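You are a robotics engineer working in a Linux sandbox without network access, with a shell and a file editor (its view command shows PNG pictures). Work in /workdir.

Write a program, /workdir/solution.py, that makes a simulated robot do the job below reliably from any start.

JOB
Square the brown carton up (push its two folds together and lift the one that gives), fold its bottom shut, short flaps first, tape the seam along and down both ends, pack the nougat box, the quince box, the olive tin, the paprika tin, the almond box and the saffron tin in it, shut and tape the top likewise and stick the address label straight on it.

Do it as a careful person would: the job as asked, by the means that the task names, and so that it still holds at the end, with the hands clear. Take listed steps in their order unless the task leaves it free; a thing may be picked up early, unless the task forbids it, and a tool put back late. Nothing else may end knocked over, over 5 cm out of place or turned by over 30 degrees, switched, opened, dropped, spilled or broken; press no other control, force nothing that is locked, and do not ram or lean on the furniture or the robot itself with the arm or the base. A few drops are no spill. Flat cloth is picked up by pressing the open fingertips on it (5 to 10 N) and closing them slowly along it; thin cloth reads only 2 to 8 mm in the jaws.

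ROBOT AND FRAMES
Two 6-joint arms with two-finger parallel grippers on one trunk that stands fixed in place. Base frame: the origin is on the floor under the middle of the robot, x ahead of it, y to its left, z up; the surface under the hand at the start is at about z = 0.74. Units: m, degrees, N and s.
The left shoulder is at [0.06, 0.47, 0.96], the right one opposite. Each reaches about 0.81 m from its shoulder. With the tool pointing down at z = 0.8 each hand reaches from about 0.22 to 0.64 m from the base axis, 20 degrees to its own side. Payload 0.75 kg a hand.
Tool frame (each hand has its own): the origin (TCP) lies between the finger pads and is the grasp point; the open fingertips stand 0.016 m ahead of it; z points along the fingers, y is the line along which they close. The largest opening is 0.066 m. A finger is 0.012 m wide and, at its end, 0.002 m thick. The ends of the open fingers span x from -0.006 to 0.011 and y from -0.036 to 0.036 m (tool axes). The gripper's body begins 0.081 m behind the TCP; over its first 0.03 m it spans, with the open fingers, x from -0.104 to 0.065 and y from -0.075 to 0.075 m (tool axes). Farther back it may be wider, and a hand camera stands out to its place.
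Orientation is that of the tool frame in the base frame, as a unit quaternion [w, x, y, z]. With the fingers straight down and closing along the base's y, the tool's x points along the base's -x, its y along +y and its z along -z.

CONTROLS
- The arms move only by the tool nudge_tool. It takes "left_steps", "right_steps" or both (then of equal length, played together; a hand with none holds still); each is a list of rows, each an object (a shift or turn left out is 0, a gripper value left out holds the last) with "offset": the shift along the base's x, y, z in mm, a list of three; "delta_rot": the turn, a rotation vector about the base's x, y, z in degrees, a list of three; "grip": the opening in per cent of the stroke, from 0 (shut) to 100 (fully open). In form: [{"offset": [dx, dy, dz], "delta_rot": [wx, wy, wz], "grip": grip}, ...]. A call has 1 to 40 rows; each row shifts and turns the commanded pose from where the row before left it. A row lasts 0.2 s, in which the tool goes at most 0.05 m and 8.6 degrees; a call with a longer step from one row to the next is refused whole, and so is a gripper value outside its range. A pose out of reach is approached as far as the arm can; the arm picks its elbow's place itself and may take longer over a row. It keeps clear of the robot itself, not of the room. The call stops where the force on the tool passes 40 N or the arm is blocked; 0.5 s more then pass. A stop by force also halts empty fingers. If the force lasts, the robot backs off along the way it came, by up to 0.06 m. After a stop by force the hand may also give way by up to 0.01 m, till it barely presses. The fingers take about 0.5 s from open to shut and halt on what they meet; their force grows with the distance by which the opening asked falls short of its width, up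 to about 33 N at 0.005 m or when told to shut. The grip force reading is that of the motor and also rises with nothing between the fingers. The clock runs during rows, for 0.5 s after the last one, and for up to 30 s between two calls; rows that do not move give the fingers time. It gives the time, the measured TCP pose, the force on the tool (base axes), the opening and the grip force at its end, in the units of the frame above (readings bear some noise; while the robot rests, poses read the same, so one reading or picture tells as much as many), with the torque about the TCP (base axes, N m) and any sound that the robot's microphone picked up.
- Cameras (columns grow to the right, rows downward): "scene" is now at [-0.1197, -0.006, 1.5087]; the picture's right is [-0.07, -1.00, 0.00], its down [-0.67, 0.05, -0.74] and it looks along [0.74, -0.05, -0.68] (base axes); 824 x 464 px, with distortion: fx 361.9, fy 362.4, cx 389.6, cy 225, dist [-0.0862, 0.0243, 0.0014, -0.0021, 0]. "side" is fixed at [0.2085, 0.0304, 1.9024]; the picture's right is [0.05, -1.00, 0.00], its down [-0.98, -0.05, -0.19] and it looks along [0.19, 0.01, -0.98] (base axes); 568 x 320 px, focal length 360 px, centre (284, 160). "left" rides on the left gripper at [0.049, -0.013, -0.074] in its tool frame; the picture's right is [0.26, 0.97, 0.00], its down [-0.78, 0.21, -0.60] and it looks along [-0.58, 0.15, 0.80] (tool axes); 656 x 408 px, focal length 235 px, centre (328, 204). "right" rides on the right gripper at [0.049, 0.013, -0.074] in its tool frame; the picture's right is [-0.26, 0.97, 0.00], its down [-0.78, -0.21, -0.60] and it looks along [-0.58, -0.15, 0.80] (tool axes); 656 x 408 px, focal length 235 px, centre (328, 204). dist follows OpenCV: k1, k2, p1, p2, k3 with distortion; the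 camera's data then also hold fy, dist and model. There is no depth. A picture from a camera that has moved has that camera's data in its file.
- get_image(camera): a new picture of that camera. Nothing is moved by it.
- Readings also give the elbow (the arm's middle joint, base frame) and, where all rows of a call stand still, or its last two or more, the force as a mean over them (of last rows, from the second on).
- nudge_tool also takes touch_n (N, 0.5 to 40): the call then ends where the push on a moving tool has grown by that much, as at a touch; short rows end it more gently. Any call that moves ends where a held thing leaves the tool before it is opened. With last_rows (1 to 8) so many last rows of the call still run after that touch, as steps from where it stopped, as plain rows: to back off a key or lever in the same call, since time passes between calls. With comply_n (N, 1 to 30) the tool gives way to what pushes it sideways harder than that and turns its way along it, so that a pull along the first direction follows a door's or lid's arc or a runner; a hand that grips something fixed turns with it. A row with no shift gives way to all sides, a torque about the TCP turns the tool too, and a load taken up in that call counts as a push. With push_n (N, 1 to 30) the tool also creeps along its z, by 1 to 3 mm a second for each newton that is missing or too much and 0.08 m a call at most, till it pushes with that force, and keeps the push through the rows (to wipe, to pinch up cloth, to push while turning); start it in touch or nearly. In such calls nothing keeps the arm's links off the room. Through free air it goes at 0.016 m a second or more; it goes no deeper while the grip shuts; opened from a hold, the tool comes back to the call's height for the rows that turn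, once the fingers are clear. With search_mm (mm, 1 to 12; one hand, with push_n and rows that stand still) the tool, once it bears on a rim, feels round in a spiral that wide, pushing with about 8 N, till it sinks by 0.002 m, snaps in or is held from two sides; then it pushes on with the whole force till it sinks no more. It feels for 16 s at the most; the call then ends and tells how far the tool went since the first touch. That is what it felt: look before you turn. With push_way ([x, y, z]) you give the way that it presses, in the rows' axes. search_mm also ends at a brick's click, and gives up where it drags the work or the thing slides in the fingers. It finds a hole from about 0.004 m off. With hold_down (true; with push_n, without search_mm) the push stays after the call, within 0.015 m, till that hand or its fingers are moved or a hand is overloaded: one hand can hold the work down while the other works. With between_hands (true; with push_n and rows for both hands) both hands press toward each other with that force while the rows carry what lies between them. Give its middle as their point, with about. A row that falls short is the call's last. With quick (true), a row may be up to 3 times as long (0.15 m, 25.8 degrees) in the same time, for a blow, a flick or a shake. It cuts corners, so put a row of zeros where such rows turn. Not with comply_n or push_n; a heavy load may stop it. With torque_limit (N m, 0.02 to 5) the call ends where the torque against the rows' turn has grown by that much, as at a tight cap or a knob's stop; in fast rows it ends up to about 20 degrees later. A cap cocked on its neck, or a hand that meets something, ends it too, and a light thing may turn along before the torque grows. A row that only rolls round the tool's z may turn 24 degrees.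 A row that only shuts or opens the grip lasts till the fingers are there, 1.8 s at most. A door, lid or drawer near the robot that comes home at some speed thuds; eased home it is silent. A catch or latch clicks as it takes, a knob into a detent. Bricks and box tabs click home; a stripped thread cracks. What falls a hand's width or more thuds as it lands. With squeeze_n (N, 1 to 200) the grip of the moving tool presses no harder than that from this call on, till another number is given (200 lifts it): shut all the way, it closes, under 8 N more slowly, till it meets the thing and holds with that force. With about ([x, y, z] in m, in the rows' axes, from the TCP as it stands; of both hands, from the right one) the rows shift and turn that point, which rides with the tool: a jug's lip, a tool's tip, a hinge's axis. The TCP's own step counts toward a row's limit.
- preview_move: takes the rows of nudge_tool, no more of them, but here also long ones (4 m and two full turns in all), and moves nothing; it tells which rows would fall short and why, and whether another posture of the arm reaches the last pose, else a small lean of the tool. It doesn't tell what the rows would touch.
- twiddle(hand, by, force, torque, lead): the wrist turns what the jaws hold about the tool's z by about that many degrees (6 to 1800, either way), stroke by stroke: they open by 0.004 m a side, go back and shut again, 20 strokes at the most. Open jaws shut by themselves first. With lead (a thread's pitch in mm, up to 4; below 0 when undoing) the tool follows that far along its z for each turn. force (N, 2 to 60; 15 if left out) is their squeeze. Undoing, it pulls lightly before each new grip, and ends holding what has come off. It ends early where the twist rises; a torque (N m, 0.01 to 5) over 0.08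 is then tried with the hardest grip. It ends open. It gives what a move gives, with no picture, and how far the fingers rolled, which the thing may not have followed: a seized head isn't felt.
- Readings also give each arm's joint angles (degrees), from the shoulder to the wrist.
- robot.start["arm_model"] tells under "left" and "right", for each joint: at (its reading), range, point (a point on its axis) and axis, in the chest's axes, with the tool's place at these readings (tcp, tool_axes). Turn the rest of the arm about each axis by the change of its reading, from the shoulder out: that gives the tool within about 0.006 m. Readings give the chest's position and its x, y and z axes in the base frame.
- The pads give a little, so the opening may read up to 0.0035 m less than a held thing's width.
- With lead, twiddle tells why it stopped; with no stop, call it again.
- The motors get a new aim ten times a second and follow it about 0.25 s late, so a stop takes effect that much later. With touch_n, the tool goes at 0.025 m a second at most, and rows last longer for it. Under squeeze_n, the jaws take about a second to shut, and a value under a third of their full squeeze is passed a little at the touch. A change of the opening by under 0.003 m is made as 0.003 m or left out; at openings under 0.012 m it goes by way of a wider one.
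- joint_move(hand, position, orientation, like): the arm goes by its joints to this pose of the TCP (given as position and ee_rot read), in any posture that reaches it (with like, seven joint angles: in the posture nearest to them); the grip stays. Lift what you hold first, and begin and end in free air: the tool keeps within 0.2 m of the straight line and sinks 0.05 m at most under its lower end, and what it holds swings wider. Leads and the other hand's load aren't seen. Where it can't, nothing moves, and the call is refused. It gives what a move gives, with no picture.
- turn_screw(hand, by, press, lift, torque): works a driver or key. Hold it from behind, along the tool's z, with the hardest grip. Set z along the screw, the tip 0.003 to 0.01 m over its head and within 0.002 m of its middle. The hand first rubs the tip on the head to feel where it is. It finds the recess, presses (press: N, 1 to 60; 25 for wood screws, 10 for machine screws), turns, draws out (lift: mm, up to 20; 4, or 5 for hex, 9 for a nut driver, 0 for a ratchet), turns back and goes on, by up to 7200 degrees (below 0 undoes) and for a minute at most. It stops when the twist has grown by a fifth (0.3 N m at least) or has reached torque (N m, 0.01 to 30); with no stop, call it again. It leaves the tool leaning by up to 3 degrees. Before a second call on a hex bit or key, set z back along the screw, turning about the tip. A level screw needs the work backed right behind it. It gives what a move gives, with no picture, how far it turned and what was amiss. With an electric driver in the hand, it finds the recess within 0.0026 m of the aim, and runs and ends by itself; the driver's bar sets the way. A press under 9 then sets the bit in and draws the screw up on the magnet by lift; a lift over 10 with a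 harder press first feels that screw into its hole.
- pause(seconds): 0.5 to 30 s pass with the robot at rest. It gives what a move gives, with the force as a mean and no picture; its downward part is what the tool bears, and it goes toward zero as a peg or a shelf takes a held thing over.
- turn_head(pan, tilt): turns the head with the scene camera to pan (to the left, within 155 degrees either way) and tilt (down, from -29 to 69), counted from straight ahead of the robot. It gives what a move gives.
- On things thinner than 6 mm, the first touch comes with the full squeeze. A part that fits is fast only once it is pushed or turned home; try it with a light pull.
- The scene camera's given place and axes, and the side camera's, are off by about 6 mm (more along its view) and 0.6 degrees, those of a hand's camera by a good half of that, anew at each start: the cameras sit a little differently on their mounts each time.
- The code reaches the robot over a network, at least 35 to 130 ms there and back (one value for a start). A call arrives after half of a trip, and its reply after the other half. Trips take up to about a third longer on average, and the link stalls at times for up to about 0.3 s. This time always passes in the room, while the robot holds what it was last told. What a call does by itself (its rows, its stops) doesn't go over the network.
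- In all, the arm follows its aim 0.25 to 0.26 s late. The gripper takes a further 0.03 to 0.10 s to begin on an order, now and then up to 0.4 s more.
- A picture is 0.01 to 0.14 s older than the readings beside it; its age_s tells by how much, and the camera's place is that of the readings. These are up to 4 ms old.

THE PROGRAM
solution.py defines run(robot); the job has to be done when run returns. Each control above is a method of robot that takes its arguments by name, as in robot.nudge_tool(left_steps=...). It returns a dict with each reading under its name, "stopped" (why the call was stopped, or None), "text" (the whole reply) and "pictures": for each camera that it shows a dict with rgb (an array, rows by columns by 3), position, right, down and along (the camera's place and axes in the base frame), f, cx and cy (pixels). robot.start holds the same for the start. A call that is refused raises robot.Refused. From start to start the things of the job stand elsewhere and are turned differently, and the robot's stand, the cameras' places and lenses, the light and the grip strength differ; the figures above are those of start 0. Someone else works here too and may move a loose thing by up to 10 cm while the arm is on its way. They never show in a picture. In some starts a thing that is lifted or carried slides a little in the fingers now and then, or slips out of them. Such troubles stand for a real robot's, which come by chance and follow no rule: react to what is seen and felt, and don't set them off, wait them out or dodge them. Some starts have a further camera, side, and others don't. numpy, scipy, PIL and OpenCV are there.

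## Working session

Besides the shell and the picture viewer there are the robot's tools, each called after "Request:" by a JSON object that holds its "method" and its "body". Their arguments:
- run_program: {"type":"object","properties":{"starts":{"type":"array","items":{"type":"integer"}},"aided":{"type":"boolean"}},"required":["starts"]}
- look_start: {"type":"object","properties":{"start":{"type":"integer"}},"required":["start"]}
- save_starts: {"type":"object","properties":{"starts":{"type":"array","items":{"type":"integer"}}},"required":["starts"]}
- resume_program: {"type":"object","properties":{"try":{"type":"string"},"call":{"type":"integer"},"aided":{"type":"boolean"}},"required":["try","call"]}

Start 0 reads:
time_s: 0.0
left_position: [0.3465, 0.3615, 1.0303]
left_ee_rot: [-0.008, 0.0, 1.0, 0.004]
left_ft_force: [-0.3, -0.1, 1.2]
left_ft_torque: [0.02, 0.02, -0.02]
left_gripper_width: 0.0661
left_grip_force: 0.1
left_joint angles: [20.8, -9.0, 0.0, 105.8, 0.0, 84.2, 20.7]
left_elbow: [0.0712, 0.466, 1.2661]
right_position: [0.2871, -0.0125, 1.0422]
right_ee_rot: [-0.006, -0.004, 1.0, -0.01]
right_ft_force: [0.5, 0.6, -0.2]
right_ft_torque: [0.0, 0.01, -0.01]
right_gripper_width: 0.0661
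right_grip_force: 0.0
right_joint angles: [63.6, 36.2, 0.0, 39.4, 0.1, 105.8, 63.1]
right_elbow: [0.1599, -0.2689, 1.1669]
chest position: [-0.0002, -0.0, 0.9601]
chest axes: [[1.0, -0.0004, 0.0], [0.0004, 1.0, 0.0], [0.0, 0.0, 1.0]]
head pan, tilt: [-4.0, 42.5]
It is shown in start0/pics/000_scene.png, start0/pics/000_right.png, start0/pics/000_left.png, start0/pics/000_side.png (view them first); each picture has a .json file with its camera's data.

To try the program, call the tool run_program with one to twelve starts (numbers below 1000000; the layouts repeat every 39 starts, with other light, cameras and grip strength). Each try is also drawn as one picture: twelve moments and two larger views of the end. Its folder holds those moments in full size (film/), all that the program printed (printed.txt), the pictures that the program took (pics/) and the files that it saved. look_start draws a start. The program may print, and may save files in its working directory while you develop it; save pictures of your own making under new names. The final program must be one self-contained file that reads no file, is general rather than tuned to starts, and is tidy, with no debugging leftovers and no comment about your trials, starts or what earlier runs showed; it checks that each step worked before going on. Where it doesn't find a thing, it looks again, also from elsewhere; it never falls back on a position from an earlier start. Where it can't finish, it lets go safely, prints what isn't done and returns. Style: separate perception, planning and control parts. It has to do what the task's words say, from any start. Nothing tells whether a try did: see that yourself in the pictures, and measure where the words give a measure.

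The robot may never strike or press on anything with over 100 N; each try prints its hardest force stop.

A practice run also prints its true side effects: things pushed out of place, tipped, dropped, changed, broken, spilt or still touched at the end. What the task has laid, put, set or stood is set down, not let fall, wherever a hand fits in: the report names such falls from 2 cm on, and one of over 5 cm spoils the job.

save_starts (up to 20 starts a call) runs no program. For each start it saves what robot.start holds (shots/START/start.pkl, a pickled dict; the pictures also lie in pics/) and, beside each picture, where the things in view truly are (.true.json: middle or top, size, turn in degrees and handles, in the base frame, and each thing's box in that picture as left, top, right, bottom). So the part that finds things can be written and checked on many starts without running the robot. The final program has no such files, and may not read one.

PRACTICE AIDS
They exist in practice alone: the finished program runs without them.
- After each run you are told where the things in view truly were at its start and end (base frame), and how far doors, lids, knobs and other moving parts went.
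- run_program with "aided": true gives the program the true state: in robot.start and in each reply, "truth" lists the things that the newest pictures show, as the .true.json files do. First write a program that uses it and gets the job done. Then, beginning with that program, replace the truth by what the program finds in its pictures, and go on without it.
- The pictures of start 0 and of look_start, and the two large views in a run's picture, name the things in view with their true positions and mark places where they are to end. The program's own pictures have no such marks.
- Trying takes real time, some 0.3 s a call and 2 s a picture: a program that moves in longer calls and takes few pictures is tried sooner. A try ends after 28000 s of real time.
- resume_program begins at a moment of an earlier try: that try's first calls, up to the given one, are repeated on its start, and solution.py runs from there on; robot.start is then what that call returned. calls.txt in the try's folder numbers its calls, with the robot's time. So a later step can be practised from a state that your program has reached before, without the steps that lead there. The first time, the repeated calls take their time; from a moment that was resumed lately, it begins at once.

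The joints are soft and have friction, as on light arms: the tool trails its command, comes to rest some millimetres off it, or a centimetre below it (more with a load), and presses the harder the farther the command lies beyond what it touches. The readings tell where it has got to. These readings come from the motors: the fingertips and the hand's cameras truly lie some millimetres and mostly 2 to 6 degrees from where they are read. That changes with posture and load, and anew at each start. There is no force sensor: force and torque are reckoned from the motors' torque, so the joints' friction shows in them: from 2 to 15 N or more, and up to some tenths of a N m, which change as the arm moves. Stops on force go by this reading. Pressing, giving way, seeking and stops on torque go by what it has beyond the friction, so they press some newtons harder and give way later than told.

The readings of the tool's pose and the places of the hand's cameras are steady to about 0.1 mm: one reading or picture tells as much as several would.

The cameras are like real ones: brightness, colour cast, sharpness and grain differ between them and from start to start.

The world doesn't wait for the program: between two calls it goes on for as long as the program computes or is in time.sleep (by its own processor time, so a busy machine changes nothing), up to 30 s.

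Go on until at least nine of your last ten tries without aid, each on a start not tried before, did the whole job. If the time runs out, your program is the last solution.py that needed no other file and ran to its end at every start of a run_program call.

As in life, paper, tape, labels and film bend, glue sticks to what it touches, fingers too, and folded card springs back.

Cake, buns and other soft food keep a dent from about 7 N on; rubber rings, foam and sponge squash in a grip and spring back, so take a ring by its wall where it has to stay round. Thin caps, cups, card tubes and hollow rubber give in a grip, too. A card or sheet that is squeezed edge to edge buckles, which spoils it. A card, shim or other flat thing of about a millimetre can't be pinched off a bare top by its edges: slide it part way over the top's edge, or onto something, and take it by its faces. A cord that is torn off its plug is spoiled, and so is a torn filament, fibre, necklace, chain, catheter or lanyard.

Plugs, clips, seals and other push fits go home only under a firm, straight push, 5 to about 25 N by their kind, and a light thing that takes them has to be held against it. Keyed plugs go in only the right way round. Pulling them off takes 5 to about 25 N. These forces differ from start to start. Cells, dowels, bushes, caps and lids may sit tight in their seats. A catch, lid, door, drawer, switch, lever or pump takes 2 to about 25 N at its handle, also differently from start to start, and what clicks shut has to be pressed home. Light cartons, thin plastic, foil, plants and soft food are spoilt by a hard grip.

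```bash
cd /workdir; ls -laR . | head -60; cat start0/pics/*.json; nproc; free -g; python3 -c "import sys, numpy, scipy, cv2; print(sys.version, numpy.__version__, scipy.__version__, cv2.__version__)"
```

```text
.:
total 16
drwxr-xr-x  4 agent agent 4096 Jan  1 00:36 .
drwxr-xr-x 22 root  root  4096 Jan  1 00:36 ..
drwxr-xr-x  2 agent agent 4096 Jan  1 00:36 pics
drwxr-xr-x  3 agent agent 4096 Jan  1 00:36 start0

./pics:
total 8
drwxr-xr-x 2 agent agent 4096 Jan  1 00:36 .
drwxr-xr-x 4 agent agent 4096 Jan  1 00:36 ..

./start0:
total 12
drwxr-xr-x 3 agent agent 4096 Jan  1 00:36 .
drwxr-xr-x 4 agent agent 4096 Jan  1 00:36 ..
drwxr-xr-x 2 agent agent 4096 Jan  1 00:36 pics

./start0/pics:
total 1684
drwxr-xr-x 2 agent agent   4096 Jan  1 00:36 .
drwxr-xr-x 3 agent agent   4096 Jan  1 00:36 ..
-rw-r--r-- 1 agent agent    198 Jan  1  1970 000_left.json
-rw-r--r-- 1 agent agent 386489 Jan  1  1970 000_left.png
-rw-r--r-- 1 agent agent    199 Jan  1  1970 000_right.json
-rw-r--r-- 1 agent agent 375665 Jan  1  1970 000_right.png
-rw-r--r-- 1 agent agent    279 Jan  1  1970 000_scene.json
-rw-r--r-- 1 agent agent 620773 Jan  1  1970 000_scene.png
-rw-r--r-- 1 agent agent    197 Jan  1  1970 000_side.json
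-rw-r--r-- 1 agent agent 309930 Jan  1  1970 000_side.png
{"position": [0.2991, 0.3482, 1.1048], "right": [-0.2566, 0.9665, 0.0112], "down": [0.7843, 0.2014, 0.5867], "along": [0.5648, 0.1594, -0.8097], "f": 235.1, "cx": 328.0, "cy": 204.0, "age_s": 0.025}{"position": [0.2391, 0.0017, 1.1163], "right": [0.2476, 0.9686, -0.0221], "down": [0.7838, -0.1868, 0.5923], "along": [0.5696, -0.164, -0.8054], "f": 235.1, "cx": 328.0, "cy": 204.0, "age_s": 0.017}{"position": [-0.1197, -0.006, 1.5087], "right": [-0.0702, -0.9975, 0.0], "down": [-0.6738, 0.0474, -0.7374], "along": [0.7356, -0.0518, -0.6755], "f": 361.9, "cx": 389.6, "cy": 225.0, "fy": 362.4, "dist": [-0.0862, 0.0243, 0.0014, -0.0021, 0], "model": "radial", "age_s": 0.034}{"position": [0.2085, 0.0304, 1.9024], "right": [0.0486, -0.9988, 0.0], "down": [-0.9807, -0.0477, -0.1898], "along": [0.1896, 0.0092, -0.9818], "f": 359.5, "cx": 284.0, "cy": 160.0, "age_s": 0.09}2
               total        used        free      shared  buff/cache   available
Mem:               3           0           3           0           0           3
Swap:              0           0           0
3.13.15 (main, Aug  5 2026, 12:25:43) [GCC 15.3.0] 2.3.5 1.16.1 4.12.0
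```

View /workdir/start0/pics/000_scene.png

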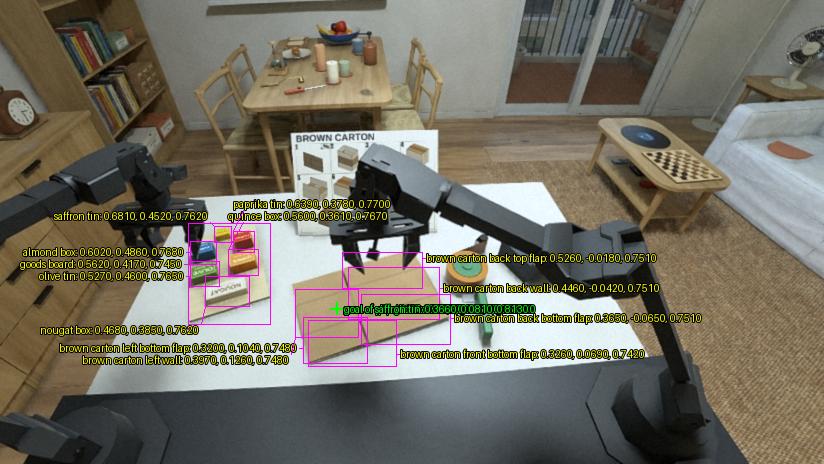

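View /workdir/start0/pics/000_right.png

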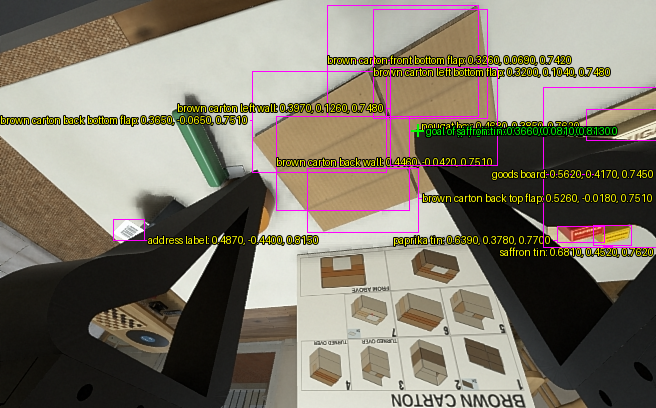

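View /workdir/start0/pics/000_left.png

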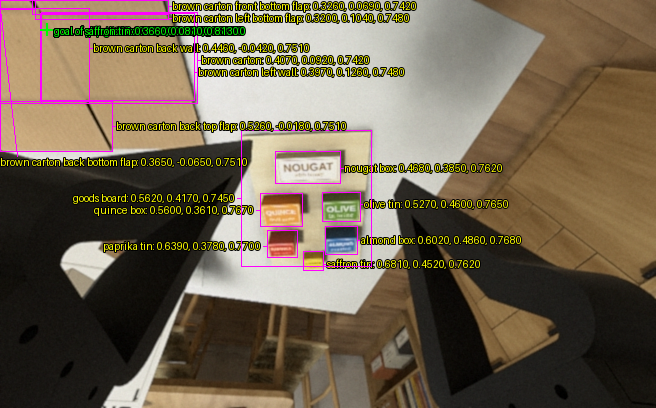

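View /workdir/start0/pics/000_side.png

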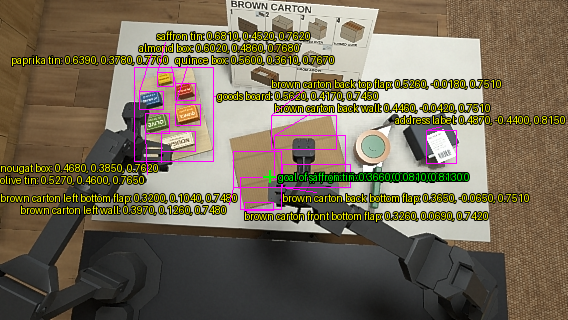

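Request:
{"method": "save_starts", "body": {"starts": [0,1,2,3,4,5,6,7,8,9,10,11,12,13,14,15,16,17,18,19]}}

```text
shots/0: start.pkl, pics/000_scene.true.json, pics/000_right.true.json, pics/000_left.true.json, pics/000_side.true.json
shots/1: start.pkl, pics/000_scene.true.json, pics/000_right.true.json, pics/000_left.true.json, pics/000_side.true.json
shots/2: start.pkl, pics/000_scene.true.json, pics/000_right.true.json, pics/000_left.true.json, pics/000_side.true.json
shots/3: start.pkl, pics/000_scene.true.json, pics/000_right.true.json, pics/000_left.true.json, pics/000_side.true.json
shots/4: start.pkl, pics/000_scene.true.json, pics/000_right.true.json, pics/000_left.true.json, pics/000_side.true.json
shots/5: start.pkl, pics/000_scene.true.json, pics/000_right.true.json, pics/000_left.true.json, pics/000_side.true.json
shots/6: start.pkl, pics/000_scene.true.json, pics/000_right.true.json, pics/000_left.true.json, pics/000_side.true.json
shots/7: start.pkl, pics/000_scene.true.json, pics/000_right.true.json, pics/000_left.true.json, pics/000_side.true.json
shots/8: start.pkl, pics/000_scene.true.json, pics/000_right.true.json, pics/000_left.true.json, pics/000_side.true.json
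shots/9: start.pkl, pics/000_scene.true.json, pics/000_right.true.json, pics/000_left.true.json, pics/000_side.true.json
shots/10: start.pkl, pics/000_scene.true.json, pics/000_right.true.json, pics/000_left.true.json, pics/000_side.true.json
shots/11: start.pkl, pics/000_scene.true.json, pics/000_right.true.json, pics/000_left.true.json, pics/000_side.true.json
shots/12: start.pkl, pics/000_scene.true.json, pics/000_right.true.json, pics/000_left.true.json, pics/000_side.true.json
shots/13: start.pkl, pics/000_scene.true.json, pics/000_right.true.json, pics/000_left.true.json, pics/000_side.true.json
shots/14: start.pkl, pics/000_scene.true.json, pics/000_right.true.json, pics/000_left.true.json, pics/000_side.true.json
shots/15: start.pkl, pics/000_scene.true.json, pics/000_right.true.json, pics/000_left.true.json, pics/000_side.true.json
shots/16: start.pkl, pics/000_scene.true.json, pics/000_right.true.json, pics/000_left.true.json, pics/000_side.true.json
shots/17: start.pkl, pics/000_scene.true.json, pics/000_right.true.json, pics/000_left.true.json, pics/000_side.true.json
shots/18: start.pkl, pics/000_scene.true.json, pics/000_right.true.json, pics/000_left.true.json, pics/000_side.true.json
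shots/19: start.pkl, pics/000_scene.true.json, pics/000_right.true.json, pics/000_left.true.json, pics/000_side.true.json
```

Request:
{"method": "save_starts", "body": {"starts": [20,21,22,23,24,25,26,27,28,29,30,31,32,33,34,35,36,37,38]}}

```text
shots/20: start.pkl, pics/000_scene.true.json, pics/000_right.true.json, pics/000_left.true.json, pics/000_side.true.json
shots/21: start.pkl, pics/000_scene.true.json, pics/000_right.true.json, pics/000_left.true.json, pics/000_side.true.json
shots/22: start.pkl, pics/000_scene.true.json, pics/000_right.true.json, pics/000_left.true.json, pics/000_side.true.json
shots/23: start.pkl, pics/000_scene.true.json, pics/000_right.true.json, pics/000_left.true.json, pics/000_side.true.json
shots/24: start.pkl, pics/000_scene.true.json, pics/000_right.true.json, pics/000_left.true.json, pics/000_side.true.json
shots/25: start.pkl, pics/000_scene.true.json, pics/000_right.true.json, pics/000_left.true.json, pics/000_side.true.json
shots/26: start.pkl, pics/000_scene.true.json, pics/000_right.true.json, pics/000_left.true.json, pics/000_side.true.json
shots/27: start.pkl, pics/000_scene.true.json, pics/000_right.true.json, pics/000_left.true.json, pics/000_side.true.json
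shots/28: start.pkl, pics/000_scene.true.json, pics/000_right.true.json, pics/000_left.true.json, pics/000_side.true.json
shots/29: start.pkl, pics/000_scene.true.json, pics/000_right.true.json, pics/000_left.true.json, pics/000_side.true.json
shots/30: start.pkl, pics/000_scene.true.json, pics/000_right.true.json, pics/000_left.true.json, pics/000_side.true.json
shots/31: start.pkl, pics/000_scene.true.json, pics/000_right.true.json, pics/000_left.true.json, pics/000_side.true.json
shots/32: start.pkl, pics/000_scene.true.json, pics/000_right.true.json, pics/000_left.true.json, pics/000_side.true.json
shots/33: start.pkl, pics/000_scene.true.json, pics/000_right.true.json, pics/000_left.true.json, pics/000_side.true.json
shots/34: start.pkl, pics/000_scene.true.json, pics/000_right.true.json, pics/000_left.true.json, pics/000_side.true.json
shots/35: start.pkl, pics/000_scene.true.json, pics/000_right.true.json, pics/000_left.true.json, pics/000_side.true.json
shots/36: start.pkl, pics/000_scene.true.json, pics/000_right.true.json, pics/000_left.true.json, pics/000_side.true.json
shots/37: start.pkl, pics/000_scene.true.json, pics/000_right.true.json, pics/000_left.true.json, pics/000_side.true.json
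shots/38: start.pkl, pics/000_scene.true.json, pics/000_right.true.json, pics/000_left.true.json, pics/000_side.true.json
```

```bash
cd /workdir; ls shots/0 shots/0/pics; for c in scene side right left; do echo $c; cat shots/0/pics/000_$c.true.json; echo; done; python3 -c "
import pickle
s=pickle.load(open('shots/0/start.pkl','rb'))
for k,v in s.items():
    if k=='pictures':
        for c,p in v.items(): print(c,{a:(b.shape if hasattr(b,'shape') and a=='rgb' else b) for a,b in p.items()})
    else: print(k,':',v)
"
```

```text
shots/0:
pics
start.pkl

shots/0/pics:
000_left.json
000_left.png
000_left.true.json
000_right.json
000_right.png
000_right.true.json
000_scene.json
000_scene.png
000_scene.true.json
000_side.json
000_side.png
000_side.true.json
scene
{"time_s": 0.0, "things": [{"name": "brown carton", "centre": [0.407, 0.092, 0.742], "size": [0.21, 0.096, 0.004], "yaw": -74.0, "tilt": 0, "foot_top_z": [0.74, 0.743]}, {"name": "nougat box", "centre": [0.468, 0.385, 0.762], "size": [0.1, 0.042, 0.024], "yaw": 109.0, "tilt": 0, "foot_top_z": [0.75, 0.774], "box": [205, 276, 249, 306]}, {"name": "brown carton inside", "top": [0.366, 0.081, 0.813], "size": [0.198, 0.128], "yaw": -74.0}, {"name": "quince box", "centre": [0.56, 0.361, 0.767], "size": [0.066, 0.046, 0.034], "yaw": 109.0, "tilt": 0, "foot_top_z": [0.75, 0.784], "box": [228, 249, 258, 275]}, {"name": "olive tin", "centre": [0.527, 0.46, 0.765], "size": [0.066, 0.044, 0.03], "yaw": 109.0, "tilt": 0, "foot_top_z": [0.75, 0.78], "box": [190, 261, 219, 286]}, {"name": "paprika tin", "centre": [0.639, 0.378, 0.77], "size": [0.05, 0.036, 0.04], "yaw": 109.0, "tilt": 0, "foot_top_z": [0.75, 0.79], "box": [233, 231, 254, 252]}, {"name": "almond box", "centre": [0.602, 0.486, 0.768], "size": [0.06, 0.04, 0.036],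 "yaw": 109.0, "tilt": 0, "foot_top_z": [0.75, 0.786], "box": [190, 241, 216, 264]}, {"name": "saffron tin", "centre": [0.681, 0.452, 0.762], "size": [0.042, 0.034, 0.024], "yaw": 109.0, "tilt": 0, "foot_top_z": [0.75, 0.774], "box": [214, 226, 231, 242]}, {"name": "address label", "centre": [0.487, -0.44, 0.815], "size": [0.06, 0.09, 0.0], "yaw": -65.0, "tilt": 0, "foot_top_z": [0.814, 0.816]}, {"name": "brown carton back bottom flap", "centre": [0.365, -0.065, 0.751], "handles": [[0.348, -0.106, 0.751]], "moves": "turns", "axis": [0.28, -0.96, 0.0], "pivot": [0.399, -0.055, 0.751], "now": 0.0, "shut_open": [90.0, 0.0], "box": [361, 294, 450, 344]}, {"name": "brown carton front bottom flap", "centre": [0.326, 0.069, 0.742], "handles": [[0.29, 0.094, 0.742]], "moves": "turns", "axis": [-0.28, 0.96, 0.0], "pivot": [0.36, 0.079, 0.742], "now": 0.0, "shut_open": [90.0, 0.0], "box": [308, 320, 396, 366]}, {"name": "brown carton left bottom flap", "centre": [0.32, 0.104, 0.748], "handles": [[0.3, 0.075, 0.749]], "moves": "turns", "axis": [0.28, -0.96, 0.03], "pivot": [0.354, 0.114, 0.748], "now": 0.0, "shut_open": [90.0, 0.0], "box": [303, 317, 367, 363]}, {"name": "brown carton back wall", "centre": [0.446, -0.042, 0.751], "moves": "turns", "axis": [-0.96, -0.28, 0.0], "pivot": [0.475, -0.143, 0.749], "now": 178.0, "shut_open": [90.0, 0.0], "box": [348, 267, 439, 319]}, {"name": "brown carton left wall", "centre": [0.397, 0.126, 0.748], "moves": "turns", "axis": [-0.96, -0.28, 0.0], "pivot": [0.416, 0.059, 0.749], "now": 2.0, "shut_open": [90.0, 0.0], "box": [295, 289, 358, 337]}, {"name": "goods board", "centre": [0.562, 0.417, 0.745], "size": [0.2, 0.3, 0.01], "yaw": 109.0, "tilt": 0, "foot_top_z": [0.74, 0.75], "box": [188, 223, 270, 324]}, {"name": "brown carton back top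 flap", "centre": [0.526, -0.018, 0.751], "handles": [[0.552, -0.011, 0.751]], "moves": "turns", "axis": [-0.28, 0.96, 0.0], "pivot": [0.492, -0.028, 0.751], "now": 0.0, "shut_open": [90.0, 0.0], "box": [342, 252, 422, 288]}]}
side
{"time_s": 0.0, "things": [{"name": "brown carton", "centre": [0.407, 0.092, 0.742], "size": [0.21, 0.096, 0.004], "yaw": -74.0, "tilt": 0, "foot_top_z": [0.74, 0.743]}, {"name": "nougat box", "centre": [0.468, 0.385, 0.762], "size": [0.1, 0.042, 0.024], "yaw": 109.0, "tilt": 0, "foot_top_z": [0.75, 0.774], "box": [161, 131, 195, 151]}, {"name": "brown carton inside", "top": [0.366, 0.081, 0.813], "size": [0.198, 0.128], "yaw": -74.0}, {"name": "quince box", "centre": [0.56, 0.361, 0.767], "size": [0.066, 0.046, 0.034], "yaw": 109.0, "tilt": 0, "foot_top_z": [0.75, 0.784], "box": [175, 104, 200, 125]}, {"name": "olive tin", "centre": [0.527, 0.46, 0.765], "size": [0.066, 0.044, 0.03], "yaw": 109.0, "tilt": 0, "foot_top_z": [0.75, 0.78], "box": [145, 113, 169, 133]}, {"name": "paprika tin", "centre": [0.639, 0.378, 0.77], "size": [0.05, 0.036, 0.04], "yaw": 109.0, "tilt": 0, "foot_top_z": [0.75, 0.79], "box": [175, 83, 195, 100]}, {"name": "almond box", "centre": [0.602, 0.486, 0.768], "size": [0.06, 0.04, 0.036], "yaw": 109.0, "tilt": 0, "foot_top_z": [0.75, 0.786], "box": [139, 91, 163, 109]}, {"name": "saffron tin", "centre": [0.681, 0.452, 0.762], "size": [0.042, 0.034, 0.024], "yaw": 109.0, "tilt": 0, "foot_top_z": [0.75, 0.774], "box": [157, 72, 173, 86]}, {"name": "address label", "centre": [0.487, -0.44, 0.815], "size": [0.06, 0.09, 0.0], "yaw": -65.0, "tilt": 0, "foot_top_z": [0.814, 0.816], "box": [426, 130, 456, 163]}, {"name": "brown carton back bottom flap", "centre": [0.365, -0.065, 0.751], "handles": [[0.348, -0.106, 0.751]], "moves":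 "turns", "axis": [0.28, -0.96, 0.0], "pivot": [0.399, -0.055, 0.751], "now": 0.0, "shut_open": [90.0, 0.0], "box": [282, 164, 350, 187]}, {"name": "brown carton front bottom flap", "centre": [0.326, 0.069, 0.742], "handles": [[0.29, 0.094, 0.742]], "moves": "turns", "axis": [-0.28, 0.96, 0.0], "pivot": [0.36, 0.079, 0.742], "now": 0.0, "shut_open": [90.0, 0.0], "box": [244, 202, 273, 210]}, {"name": "brown carton left bottom flap", "centre": [0.32, 0.104, 0.748], "handles": [[0.3, 0.075, 0.749]], "moves": "turns", "axis": [0.28, -0.96, 0.03], "pivot": [0.354, 0.114, 0.748], "now": 0.0, "shut_open": [90.0, 0.0], "box": [240, 177, 281, 209]}, {"name": "brown carton back wall", "centre": [0.446, -0.042, 0.751], "moves": "turns", "axis": [-0.96, -0.28, 0.0], "pivot": [0.475, -0.143, 0.749], "now": 178.0, "shut_open": [90.0, 0.0], "box": [274, 135, 345, 179]}, {"name": "brown carton left wall", "centre": [0.397, 0.126, 0.748], "moves": "turns", "axis": [-0.96, -0.28, 0.0], "pivot": [0.416, 0.059, 0.749], "now": 2.0, "shut_open": [90.0, 0.0], "box": [233, 151, 281, 187]}, {"name": "goods board", "centre": [0.562, 0.417, 0.745], "size": [0.2, 0.3, 0.01], "yaw": 109.0, "tilt": 0, "foot_top_z": [0.74, 0.75], "box": [134, 67, 213, 161]}, {"name": "brown carton back top flap", "centre": [0.526, -0.018, 0.751], "handles": [[0.552, -0.011, 0.751]], "moves": "turns", "axis": [-0.28, 0.96, 0.0], "pivot": [0.492, -0.028, 0.751], "now": 0.0, "shut_open": [90.0, 0.0], "box": [271, 115, 336, 149]}]}
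right
{"time_s": 0.0, "things": [{"name": "brown carton", "centre": [0.407, 0.092, 0.742], "size": [0.21, 0.096, 0.004], "yaw": -74.0, "tilt": 0, "foot_top_z": [0.74, 0.743]}, {"name": "nougat box", "centre": [0.468, 0.385, 0.762], "size": [0.1, 0.042, 0.024], "yaw": 109.0, "tilt": 0, "foot_top_z": [0.75, 0.774], "box": [586, 109, 656, 140]}, {"name": "brown carton inside", "top": [0.366, 0.081, 0.813], "size": [0.198, 0.128], "yaw": -74.0}, {"name": "quince box", "centre": [0.56, 0.361, 0.767], "size": [0.066, 0.046, 0.034], "yaw": 109.0, "tilt": 0, "foot_top_z": [0.75, 0.784]}, {"name": "olive tin", "centre": [0.527, 0.46, 0.765], "size": [0.066, 0.044, 0.03], "yaw": 109.0, "tilt": 0, "foot_top_z": [0.75, 0.78]}, {"name": "paprika tin", "centre": [0.639, 0.378, 0.77], "size": [0.05, 0.036, 0.04], "yaw": 109.0, "tilt": 0, "foot_top_z": [0.75, 0.79], "box": [557, 226, 604, 242]}, {"name": "almond box", "centre": [0.602, 0.486, 0.768], "size": [0.06, 0.04, 0.036], "yaw": 109.0, "tilt": 0, "foot_top_z": [0.75, 0.786]}, {"name": "saffron tin", "centre": [0.681, 0.452, 0.762], "size": [0.042, 0.034, 0.024], "yaw": 109.0, "tilt": 0, "foot_top_z": [0.75, 0.774], "box": [593, 225, 631, 245]}, {"name": "address label", "centre": [0.487, -0.44, 0.815], "size": [0.06, 0.09, 0.0], "yaw": -65.0, "tilt": 0, "foot_top_z": [0.814, 0.816], "box": [113, 219, 144, 240]}, {"name": "brown carton back bottom flap", "centre": [0.365, -0.065, 0.751], "handles": [[0.348, -0.106, 0.751]], "moves": "turns", "axis": [0.28, -0.96, 0.0], "pivot": [0.399, -0.055, 0.751], "now": 0.0, "shut_open": [90.0, 0.0], "box": [252, 71, 386, 172]}, {"name": "brown carton front bottom flap", "centre": [0.326, 0.069, 0.742], "handles": [[0.29, 0.094, 0.742]], "moves": "turns", "axis": [-0.28, 0.96, 0.0], "pivot":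 [0.36, 0.079, 0.742], "now": 0.0, "shut_open": [90.0, 0.0], "box": [327, 5, 478, 116]}, {"name": "brown carton left bottom flap", "centre": [0.32, 0.104, 0.748], "handles": [[0.3, 0.075, 0.749]], "moves": "turns", "axis": [0.28, -0.96, 0.03], "pivot": [0.354, 0.114, 0.748], "now": 0.0, "shut_open": [90.0, 0.0], "box": [373, 9, 487, 118]}, {"name": "brown carton back wall", "centre": [0.446, -0.042, 0.751], "moves": "turns", "axis": [-0.96, -0.28, 0.0], "pivot": [0.475, -0.143, 0.749], "now": 178.0, "shut_open": [90.0, 0.0], "box": [276, 116, 409, 210]}, {"name": "brown carton left wall", "centre": [0.397, 0.126, 0.748], "moves": "turns", "axis": [-0.96, -0.28, 0.0], "pivot": [0.416, 0.059, 0.749], "now": 2.0, "shut_open": [90.0, 0.0], "box": [390, 67, 497, 165]}, {"name": "goods board", "centre": [0.562, 0.417, 0.745], "size": [0.2, 0.3, 0.01], "yaw": 109.0, "tilt": 0, "foot_top_z": [0.74, 0.75], "box": [543, 87, 656, 247]}, {"name": "brown carton back top flap", "centre": [0.526, -0.018, 0.751], "handles": [[0.552, -0.011, 0.751]], "moves": "turns", "axis": [-0.28, 0.96, 0.0], "pivot": [0.492, -0.028, 0.751], "now": 0.0, "shut_open": [90.0, 0.0], "box": [307, 168, 418, 232]}]}
left
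{"time_s": 0.0, "things": [{"name": "brown carton", "centre": [0.407, 0.092, 0.742], "size": [0.21, 0.096, 0.004], "yaw": -74.0, "tilt": 0, "foot_top_z": [0.74, 0.743], "box": [41, 12, 197, 103]}, {"name": "nougat box", "centre": [0.468, 0.385, 0.762], "size": [0.1, 0.042, 0.024], "yaw": 109.0, "tilt": 0, "foot_top_z": [0.75, 0.774], "box": [275, 151, 340, 183]}, {"name": "brown carton inside", "top": [0.366, 0.081, 0.813], "size": [0.198, 0.128], "yaw": -74.0}, {"name": "quince box", "centre": [0.56, 0.361, 0.767], "size": [0.066, 0.046, 0.034], "yaw": 109.0, "tilt": 0, "foot_top_z": [0.75, 0.784], "box": [260, 193, 302, 226]}, {"name": "olive tin", "centre": [0.527, 0.46, 0.765], "size": [0.066, 0.044, 0.03], "yaw": 109.0, "tilt": 0, "foot_top_z": [0.75, 0.78], "box": [322, 192, 360, 221]}, {"name": "paprika tin", "centre": [0.639, 0.378, 0.77], "size": [0.05, 0.036, 0.04], "yaw": 109.0, "tilt": 0, "foot_top_z": [0.75, 0.79], "box": [267, 230, 297, 257]}, {"name": "almond box", "centre": [0.602, 0.486, 0.768], "size": [0.06, 0.04, 0.036], "yaw": 109.0, "tilt": 0, "foot_top_z": [0.75, 0.786], "box": [325, 226, 357, 254]}, {"name": "saffron tin", "centre": [0.681, 0.452, 0.762], "size": [0.042, 0.034, 0.024], "yaw": 109.0, "tilt": 0, "foot_top_z": [0.75, 0.774], "box": [303, 251, 323, 270]}, {"name": "address label", "centre": [0.487, -0.44, 0.815], "size": [0.06, 0.09, 0.0], "yaw": -65.0, "tilt": 0, "foot_top_z": [0.814, 0.816]}, {"name": "brown carton back bottom flap", "centre": [0.365, -0.065, 0.751], "handles": [[0.348, -0.106, 0.751]], "moves": "turns", "axis": [0.28, -0.96, 0.0], "pivot": [0.399, -0.055, 0.751], "now": 0.0, "shut_open": [90.0, 0.0], "box": [0, 0, 35, 9]}, {"name": "brown carton front bottom flap", "centre": [0.326, 0.069, 0.742], "handles": [[0.29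, 0.094, 0.742]], "moves": "turns", "axis": [-0.28, 0.96, 0.0], "pivot": [0.36, 0.079, 0.742], "now": 0.0, "shut_open": [90.0, 0.0], "box": [32, 0, 168, 14]}, {"name": "brown carton left bottom flap", "centre": [0.32, 0.104, 0.748], "handles": [[0.3, 0.075, 0.749]], "moves": "turns", "axis": [0.28, -0.96, 0.03], "pivot": [0.354, 0.114, 0.748], "now": 0.0, "shut_open": [90.0, 0.0], "box": [35, 0, 168, 19]}, {"name": "brown carton back wall", "centre": [0.446, -0.042, 0.751], "moves": "turns", "axis": [-0.96, -0.28, 0.0], "pivot": [0.475, -0.143, 0.749], "now": 178.0, "shut_open": [90.0, 0.0], "box": [0, 8, 89, 103]}, {"name": "brown carton left wall", "centre": [0.397, 0.126, 0.748], "moves": "turns", "axis": [-0.96, -0.28, 0.0], "pivot": [0.416, 0.059, 0.749], "now": 2.0, "shut_open": [90.0, 0.0], "box": [40, 13, 194, 100]}, {"name": "goods board", "centre": [0.562, 0.417, 0.745], "size": [0.2, 0.3, 0.01], "yaw": 109.0, "tilt": 0, "foot_top_z": [0.74, 0.75], "box": [241, 130, 371, 266]}, {"name": "brown carton back top flap", "centre": [0.526, -0.018, 0.751], "handles": [[0.552, -0.011, 0.751]], "moves": "turns", "axis": [-0.28, 0.96, 0.0], "pivot": [0.492, -0.028, 0.751], "now": 0.0, "shut_open": [90.0, 0.0], "box": [0, 101, 112, 151]}]}
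stopped : None
text : time_s: 0.0
left_position: [0.3465, 0.3615, 1.0303]
left_ee_rot: [-0.008, 0.0, 1.0, 0.004]
left_ft_force: [-0.3, -0.1, 1.2]
left_ft_torque: [0.02, 0.02, -0.02]
left_gripper_width: 0.0661
left_grip_force: 0.1
left_joint angles: [20.8, -9.0, 0.0, 105.8, 0.0, 84.2, 20.7]
left_elbow: [0.0712, 0.466, 1.2661]
right_position: [0.2871, -0.0125, 1.0422]
right_ee_rot: [-0.006, -0.004, 1.0, -0.01]
right_ft_force: [0.5, 0.6, -0.2]
right_ft_torque: [0.0, 0.01, -0.01]
right_gripper_width: 0.0661
right_grip_force: 0.0
right_joint angles: [63.6, 36.2, 0.0, 39.4, 0.1, 105.8, 63.1]
right_elbow: [0.1599, -0.2689, 1.1669]
chest position: [-0.0002, -0.0, 0.9601]
chest axes: [[1.0, -0.0004, 0.0], [0.0004, 1.0, 0.0], [0.0, 0.0, 1.0]]
head pan, tilt: [-4.0, 42.5]
time_s : 0.0
left_position : [0.3465, 0.3615, 1.0303]
left_ee_rot : [-0.008, 0.0, 1.0, 0.004]
left_ft_force : [-0.3, -0.1, 1.2]
left_ft_torque : [0.02, 0.02, -0.02]
left_gripper_width : 0.0661
left_grip_force : 0.1
left_joint angles : [20.8, -9.0, 0.0, 105.8, 0.0, 84.2, 20.7]
left_elbow : [0.0712, 0.466, 1.2661]
right_position : [0.2871, -0.0125, 1.0422]
right_ee_rot : [-0.006, -0.004, 1.0, -0.01]
right_ft_force : [0.5, 0.6, -0.2]
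right_ft_torque : [0.0, 0.01, -0.01]
right_gripper_width : 0.0661
right_grip_force : 0.0
right_joint angles : [63.6, 36.2, 0.0, 39.4, 0.1, 105.8, 63.1]
right_elbow : [0.1599, -0.2689, 1.1669]
chest position : [-0.0002, -0.0, 0.9601]
chest axes : [[1.0, -0.0004, 0.0], [0.0004, 1.0, 0.0], [0.0, 0.0, 1.0]]
head pan, tilt : [-4.0, 42.5]
scene {'position': array([-0.1197, -0.006 ,  1.5087]), 'right': array([-0.0702, -0.9975,  0.    ]), 'down': array([-0.6738,  0.0474, -0.7374]), 'along': array([ 0.7356, -0.0518, -0.6755]), 'f': 361.9, 'cx': 389.6, 'cy': 225.0, 'fy': 362.4, 'dist': array([-0.0862,  0.0243,  0.0014, -0.0021,  0.    ]), 'model': 'radial', 'age_s': 0.034, 'rgb': (464, 824, 3)}
right {'position': array([0.2391, 0.0017, 1.1163]), 'right': array([ 0.2476,  0.9686, -0.0221]), 'down': array([ 0.7838, -0.1868,  0.5923]), 'along': array([ 0.5696, -0.164 , -0.8054]), 'f': 235.1, 'cx': 328.0, 'cy': 204.0, 'age_s': 0.017, 'rgb': (408, 656, 3)}
left {'position': array([0.2991, 0.3482, 1.1048]), 'right': array([-0.2566,  0.9665,  0.0112]), 'down': array([0.7843, 0.2014, 0.5867]), 'along': array([ 0.5648,  0.1594, -0.8097]), 'f': 235.1, 'cx': 328.0, 'cy': 204.0, 'age_s': 0.025, 'rgb': (408, 656, 3)}
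side {'position': array([0.2085, 0.0304, 1.9024]), 'right': array([ 0.0486, -0.9988,  0.    ]), 'down': array([-0.9807, -0.0477, -0.1898]), 'along': array([ 0.1896,  0.0092, -0.9818]), 'f': 359.5, 'cx': 284.0, 'cy': 160.0, 'age_s': 0.09, 'rgb': (320, 568, 3)}
arm_model : {'left': {'at': [20.78, -9.04, 0.0, 105.84, -0.04, 84.22, 20.73], 'range': [[-175.0, 175.0], [-104.0, 70.0], [0.0, 0.0], [2.0, 178.0], [-175.0, 175.0], [-105.0, 126.0], [-175.0, 175.0]], 'point': [[0.06, 0.47, -0.048], [0.06, 0.47, 0.0], [0.06, 0.47, 0.0], [0.0709, 0.4659, 0.3056], [0.2566, 0.3954, 0.282], [0.3494, 0.3602, 0.2701], [0.3477, 0.3609, 0.1654]], 'axis': [[0.0, 0.0, -1.0], [0.3548, 0.935, 0.0], [0.0, 0.0, 0.0], [0.3548, 0.935, 0.0], [-0.9284, 0.3523, 0.1184], [0.3549, 0.9349, 0.0007], [0.0163, -0.007, 0.9998]], 'slides': [False, False, False, False, False, False, False], 'tcp': [0.3463, 0.3616, 0.0704], 'tool_axes': [[-0.9999, 0.0, 0.0155], [0.0001, 1.0, 0.007], [-0.0155, 0.007, -0.9999]]}, 'right': {'at': [63.55, 36.17, 0.0, 39.37, 0.1, 105.84, 63.09], 'range': [[-175.0, 175.0], [-104.0, 70.0], [0.0, 0.0], [2.0, 178.0], [-175.0, 175.0], [-105.0, 126.0], [-175.0, 175.0]], 'point': [[0.06, -0.47, -0.0481], [0.06, -0.47, 0.0], [0.06, -0.47, 0.0], [0.1603, -0.2684, 0.2071], [0.2465, -0.095, 0.257], [0.2896, -0.0083, 0.282], [0.2883, -0.0105, 0.1773]], 'axis': [[0.0, 0.0, 1.0], [-0.8954, 0.4454, 0.0], [0.0, 0.0, 0.0], [-0.8954, 0.4454, 0.0], [0.4313, 0.867, 0.2497], [-0.8956, 0.445, 0.0018], [-0.0123, -0.0208, -0.9997]], 'slides': [False, False, False, False, False, False, False], 'tcp': [0.2872, -0.0125, 0.0823], 'tool_axes': [[-0.9999, -0.0077, 0.0117], [-0.008, 0.9998, -0.0207], [-0.0115, -0.0208, -0.9997]]}}
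```

```bash
cd /workdir; mkdir -p tmp; python3 -c "
from PIL import Image
im=Image.open('shots/0/pics/000_right.png'); print(im.size)
im.crop((280,235,560,408)).rotate(180).resize((1400,865),Image.LANCZOS).save('tmp/a.png')
im=Image.open('shots/0/pics/000_side.png'); im.resize((1704,960),Image.LANCZOS).save('tmp/b.png')
im=Image.open('shots/0/pics/000_scene.png'); im.crop((150,110,620,400)).resize((1645,1015),Image.LANCZOS).save('tmp/c.png')
"
```

```text
(656, 408)
```

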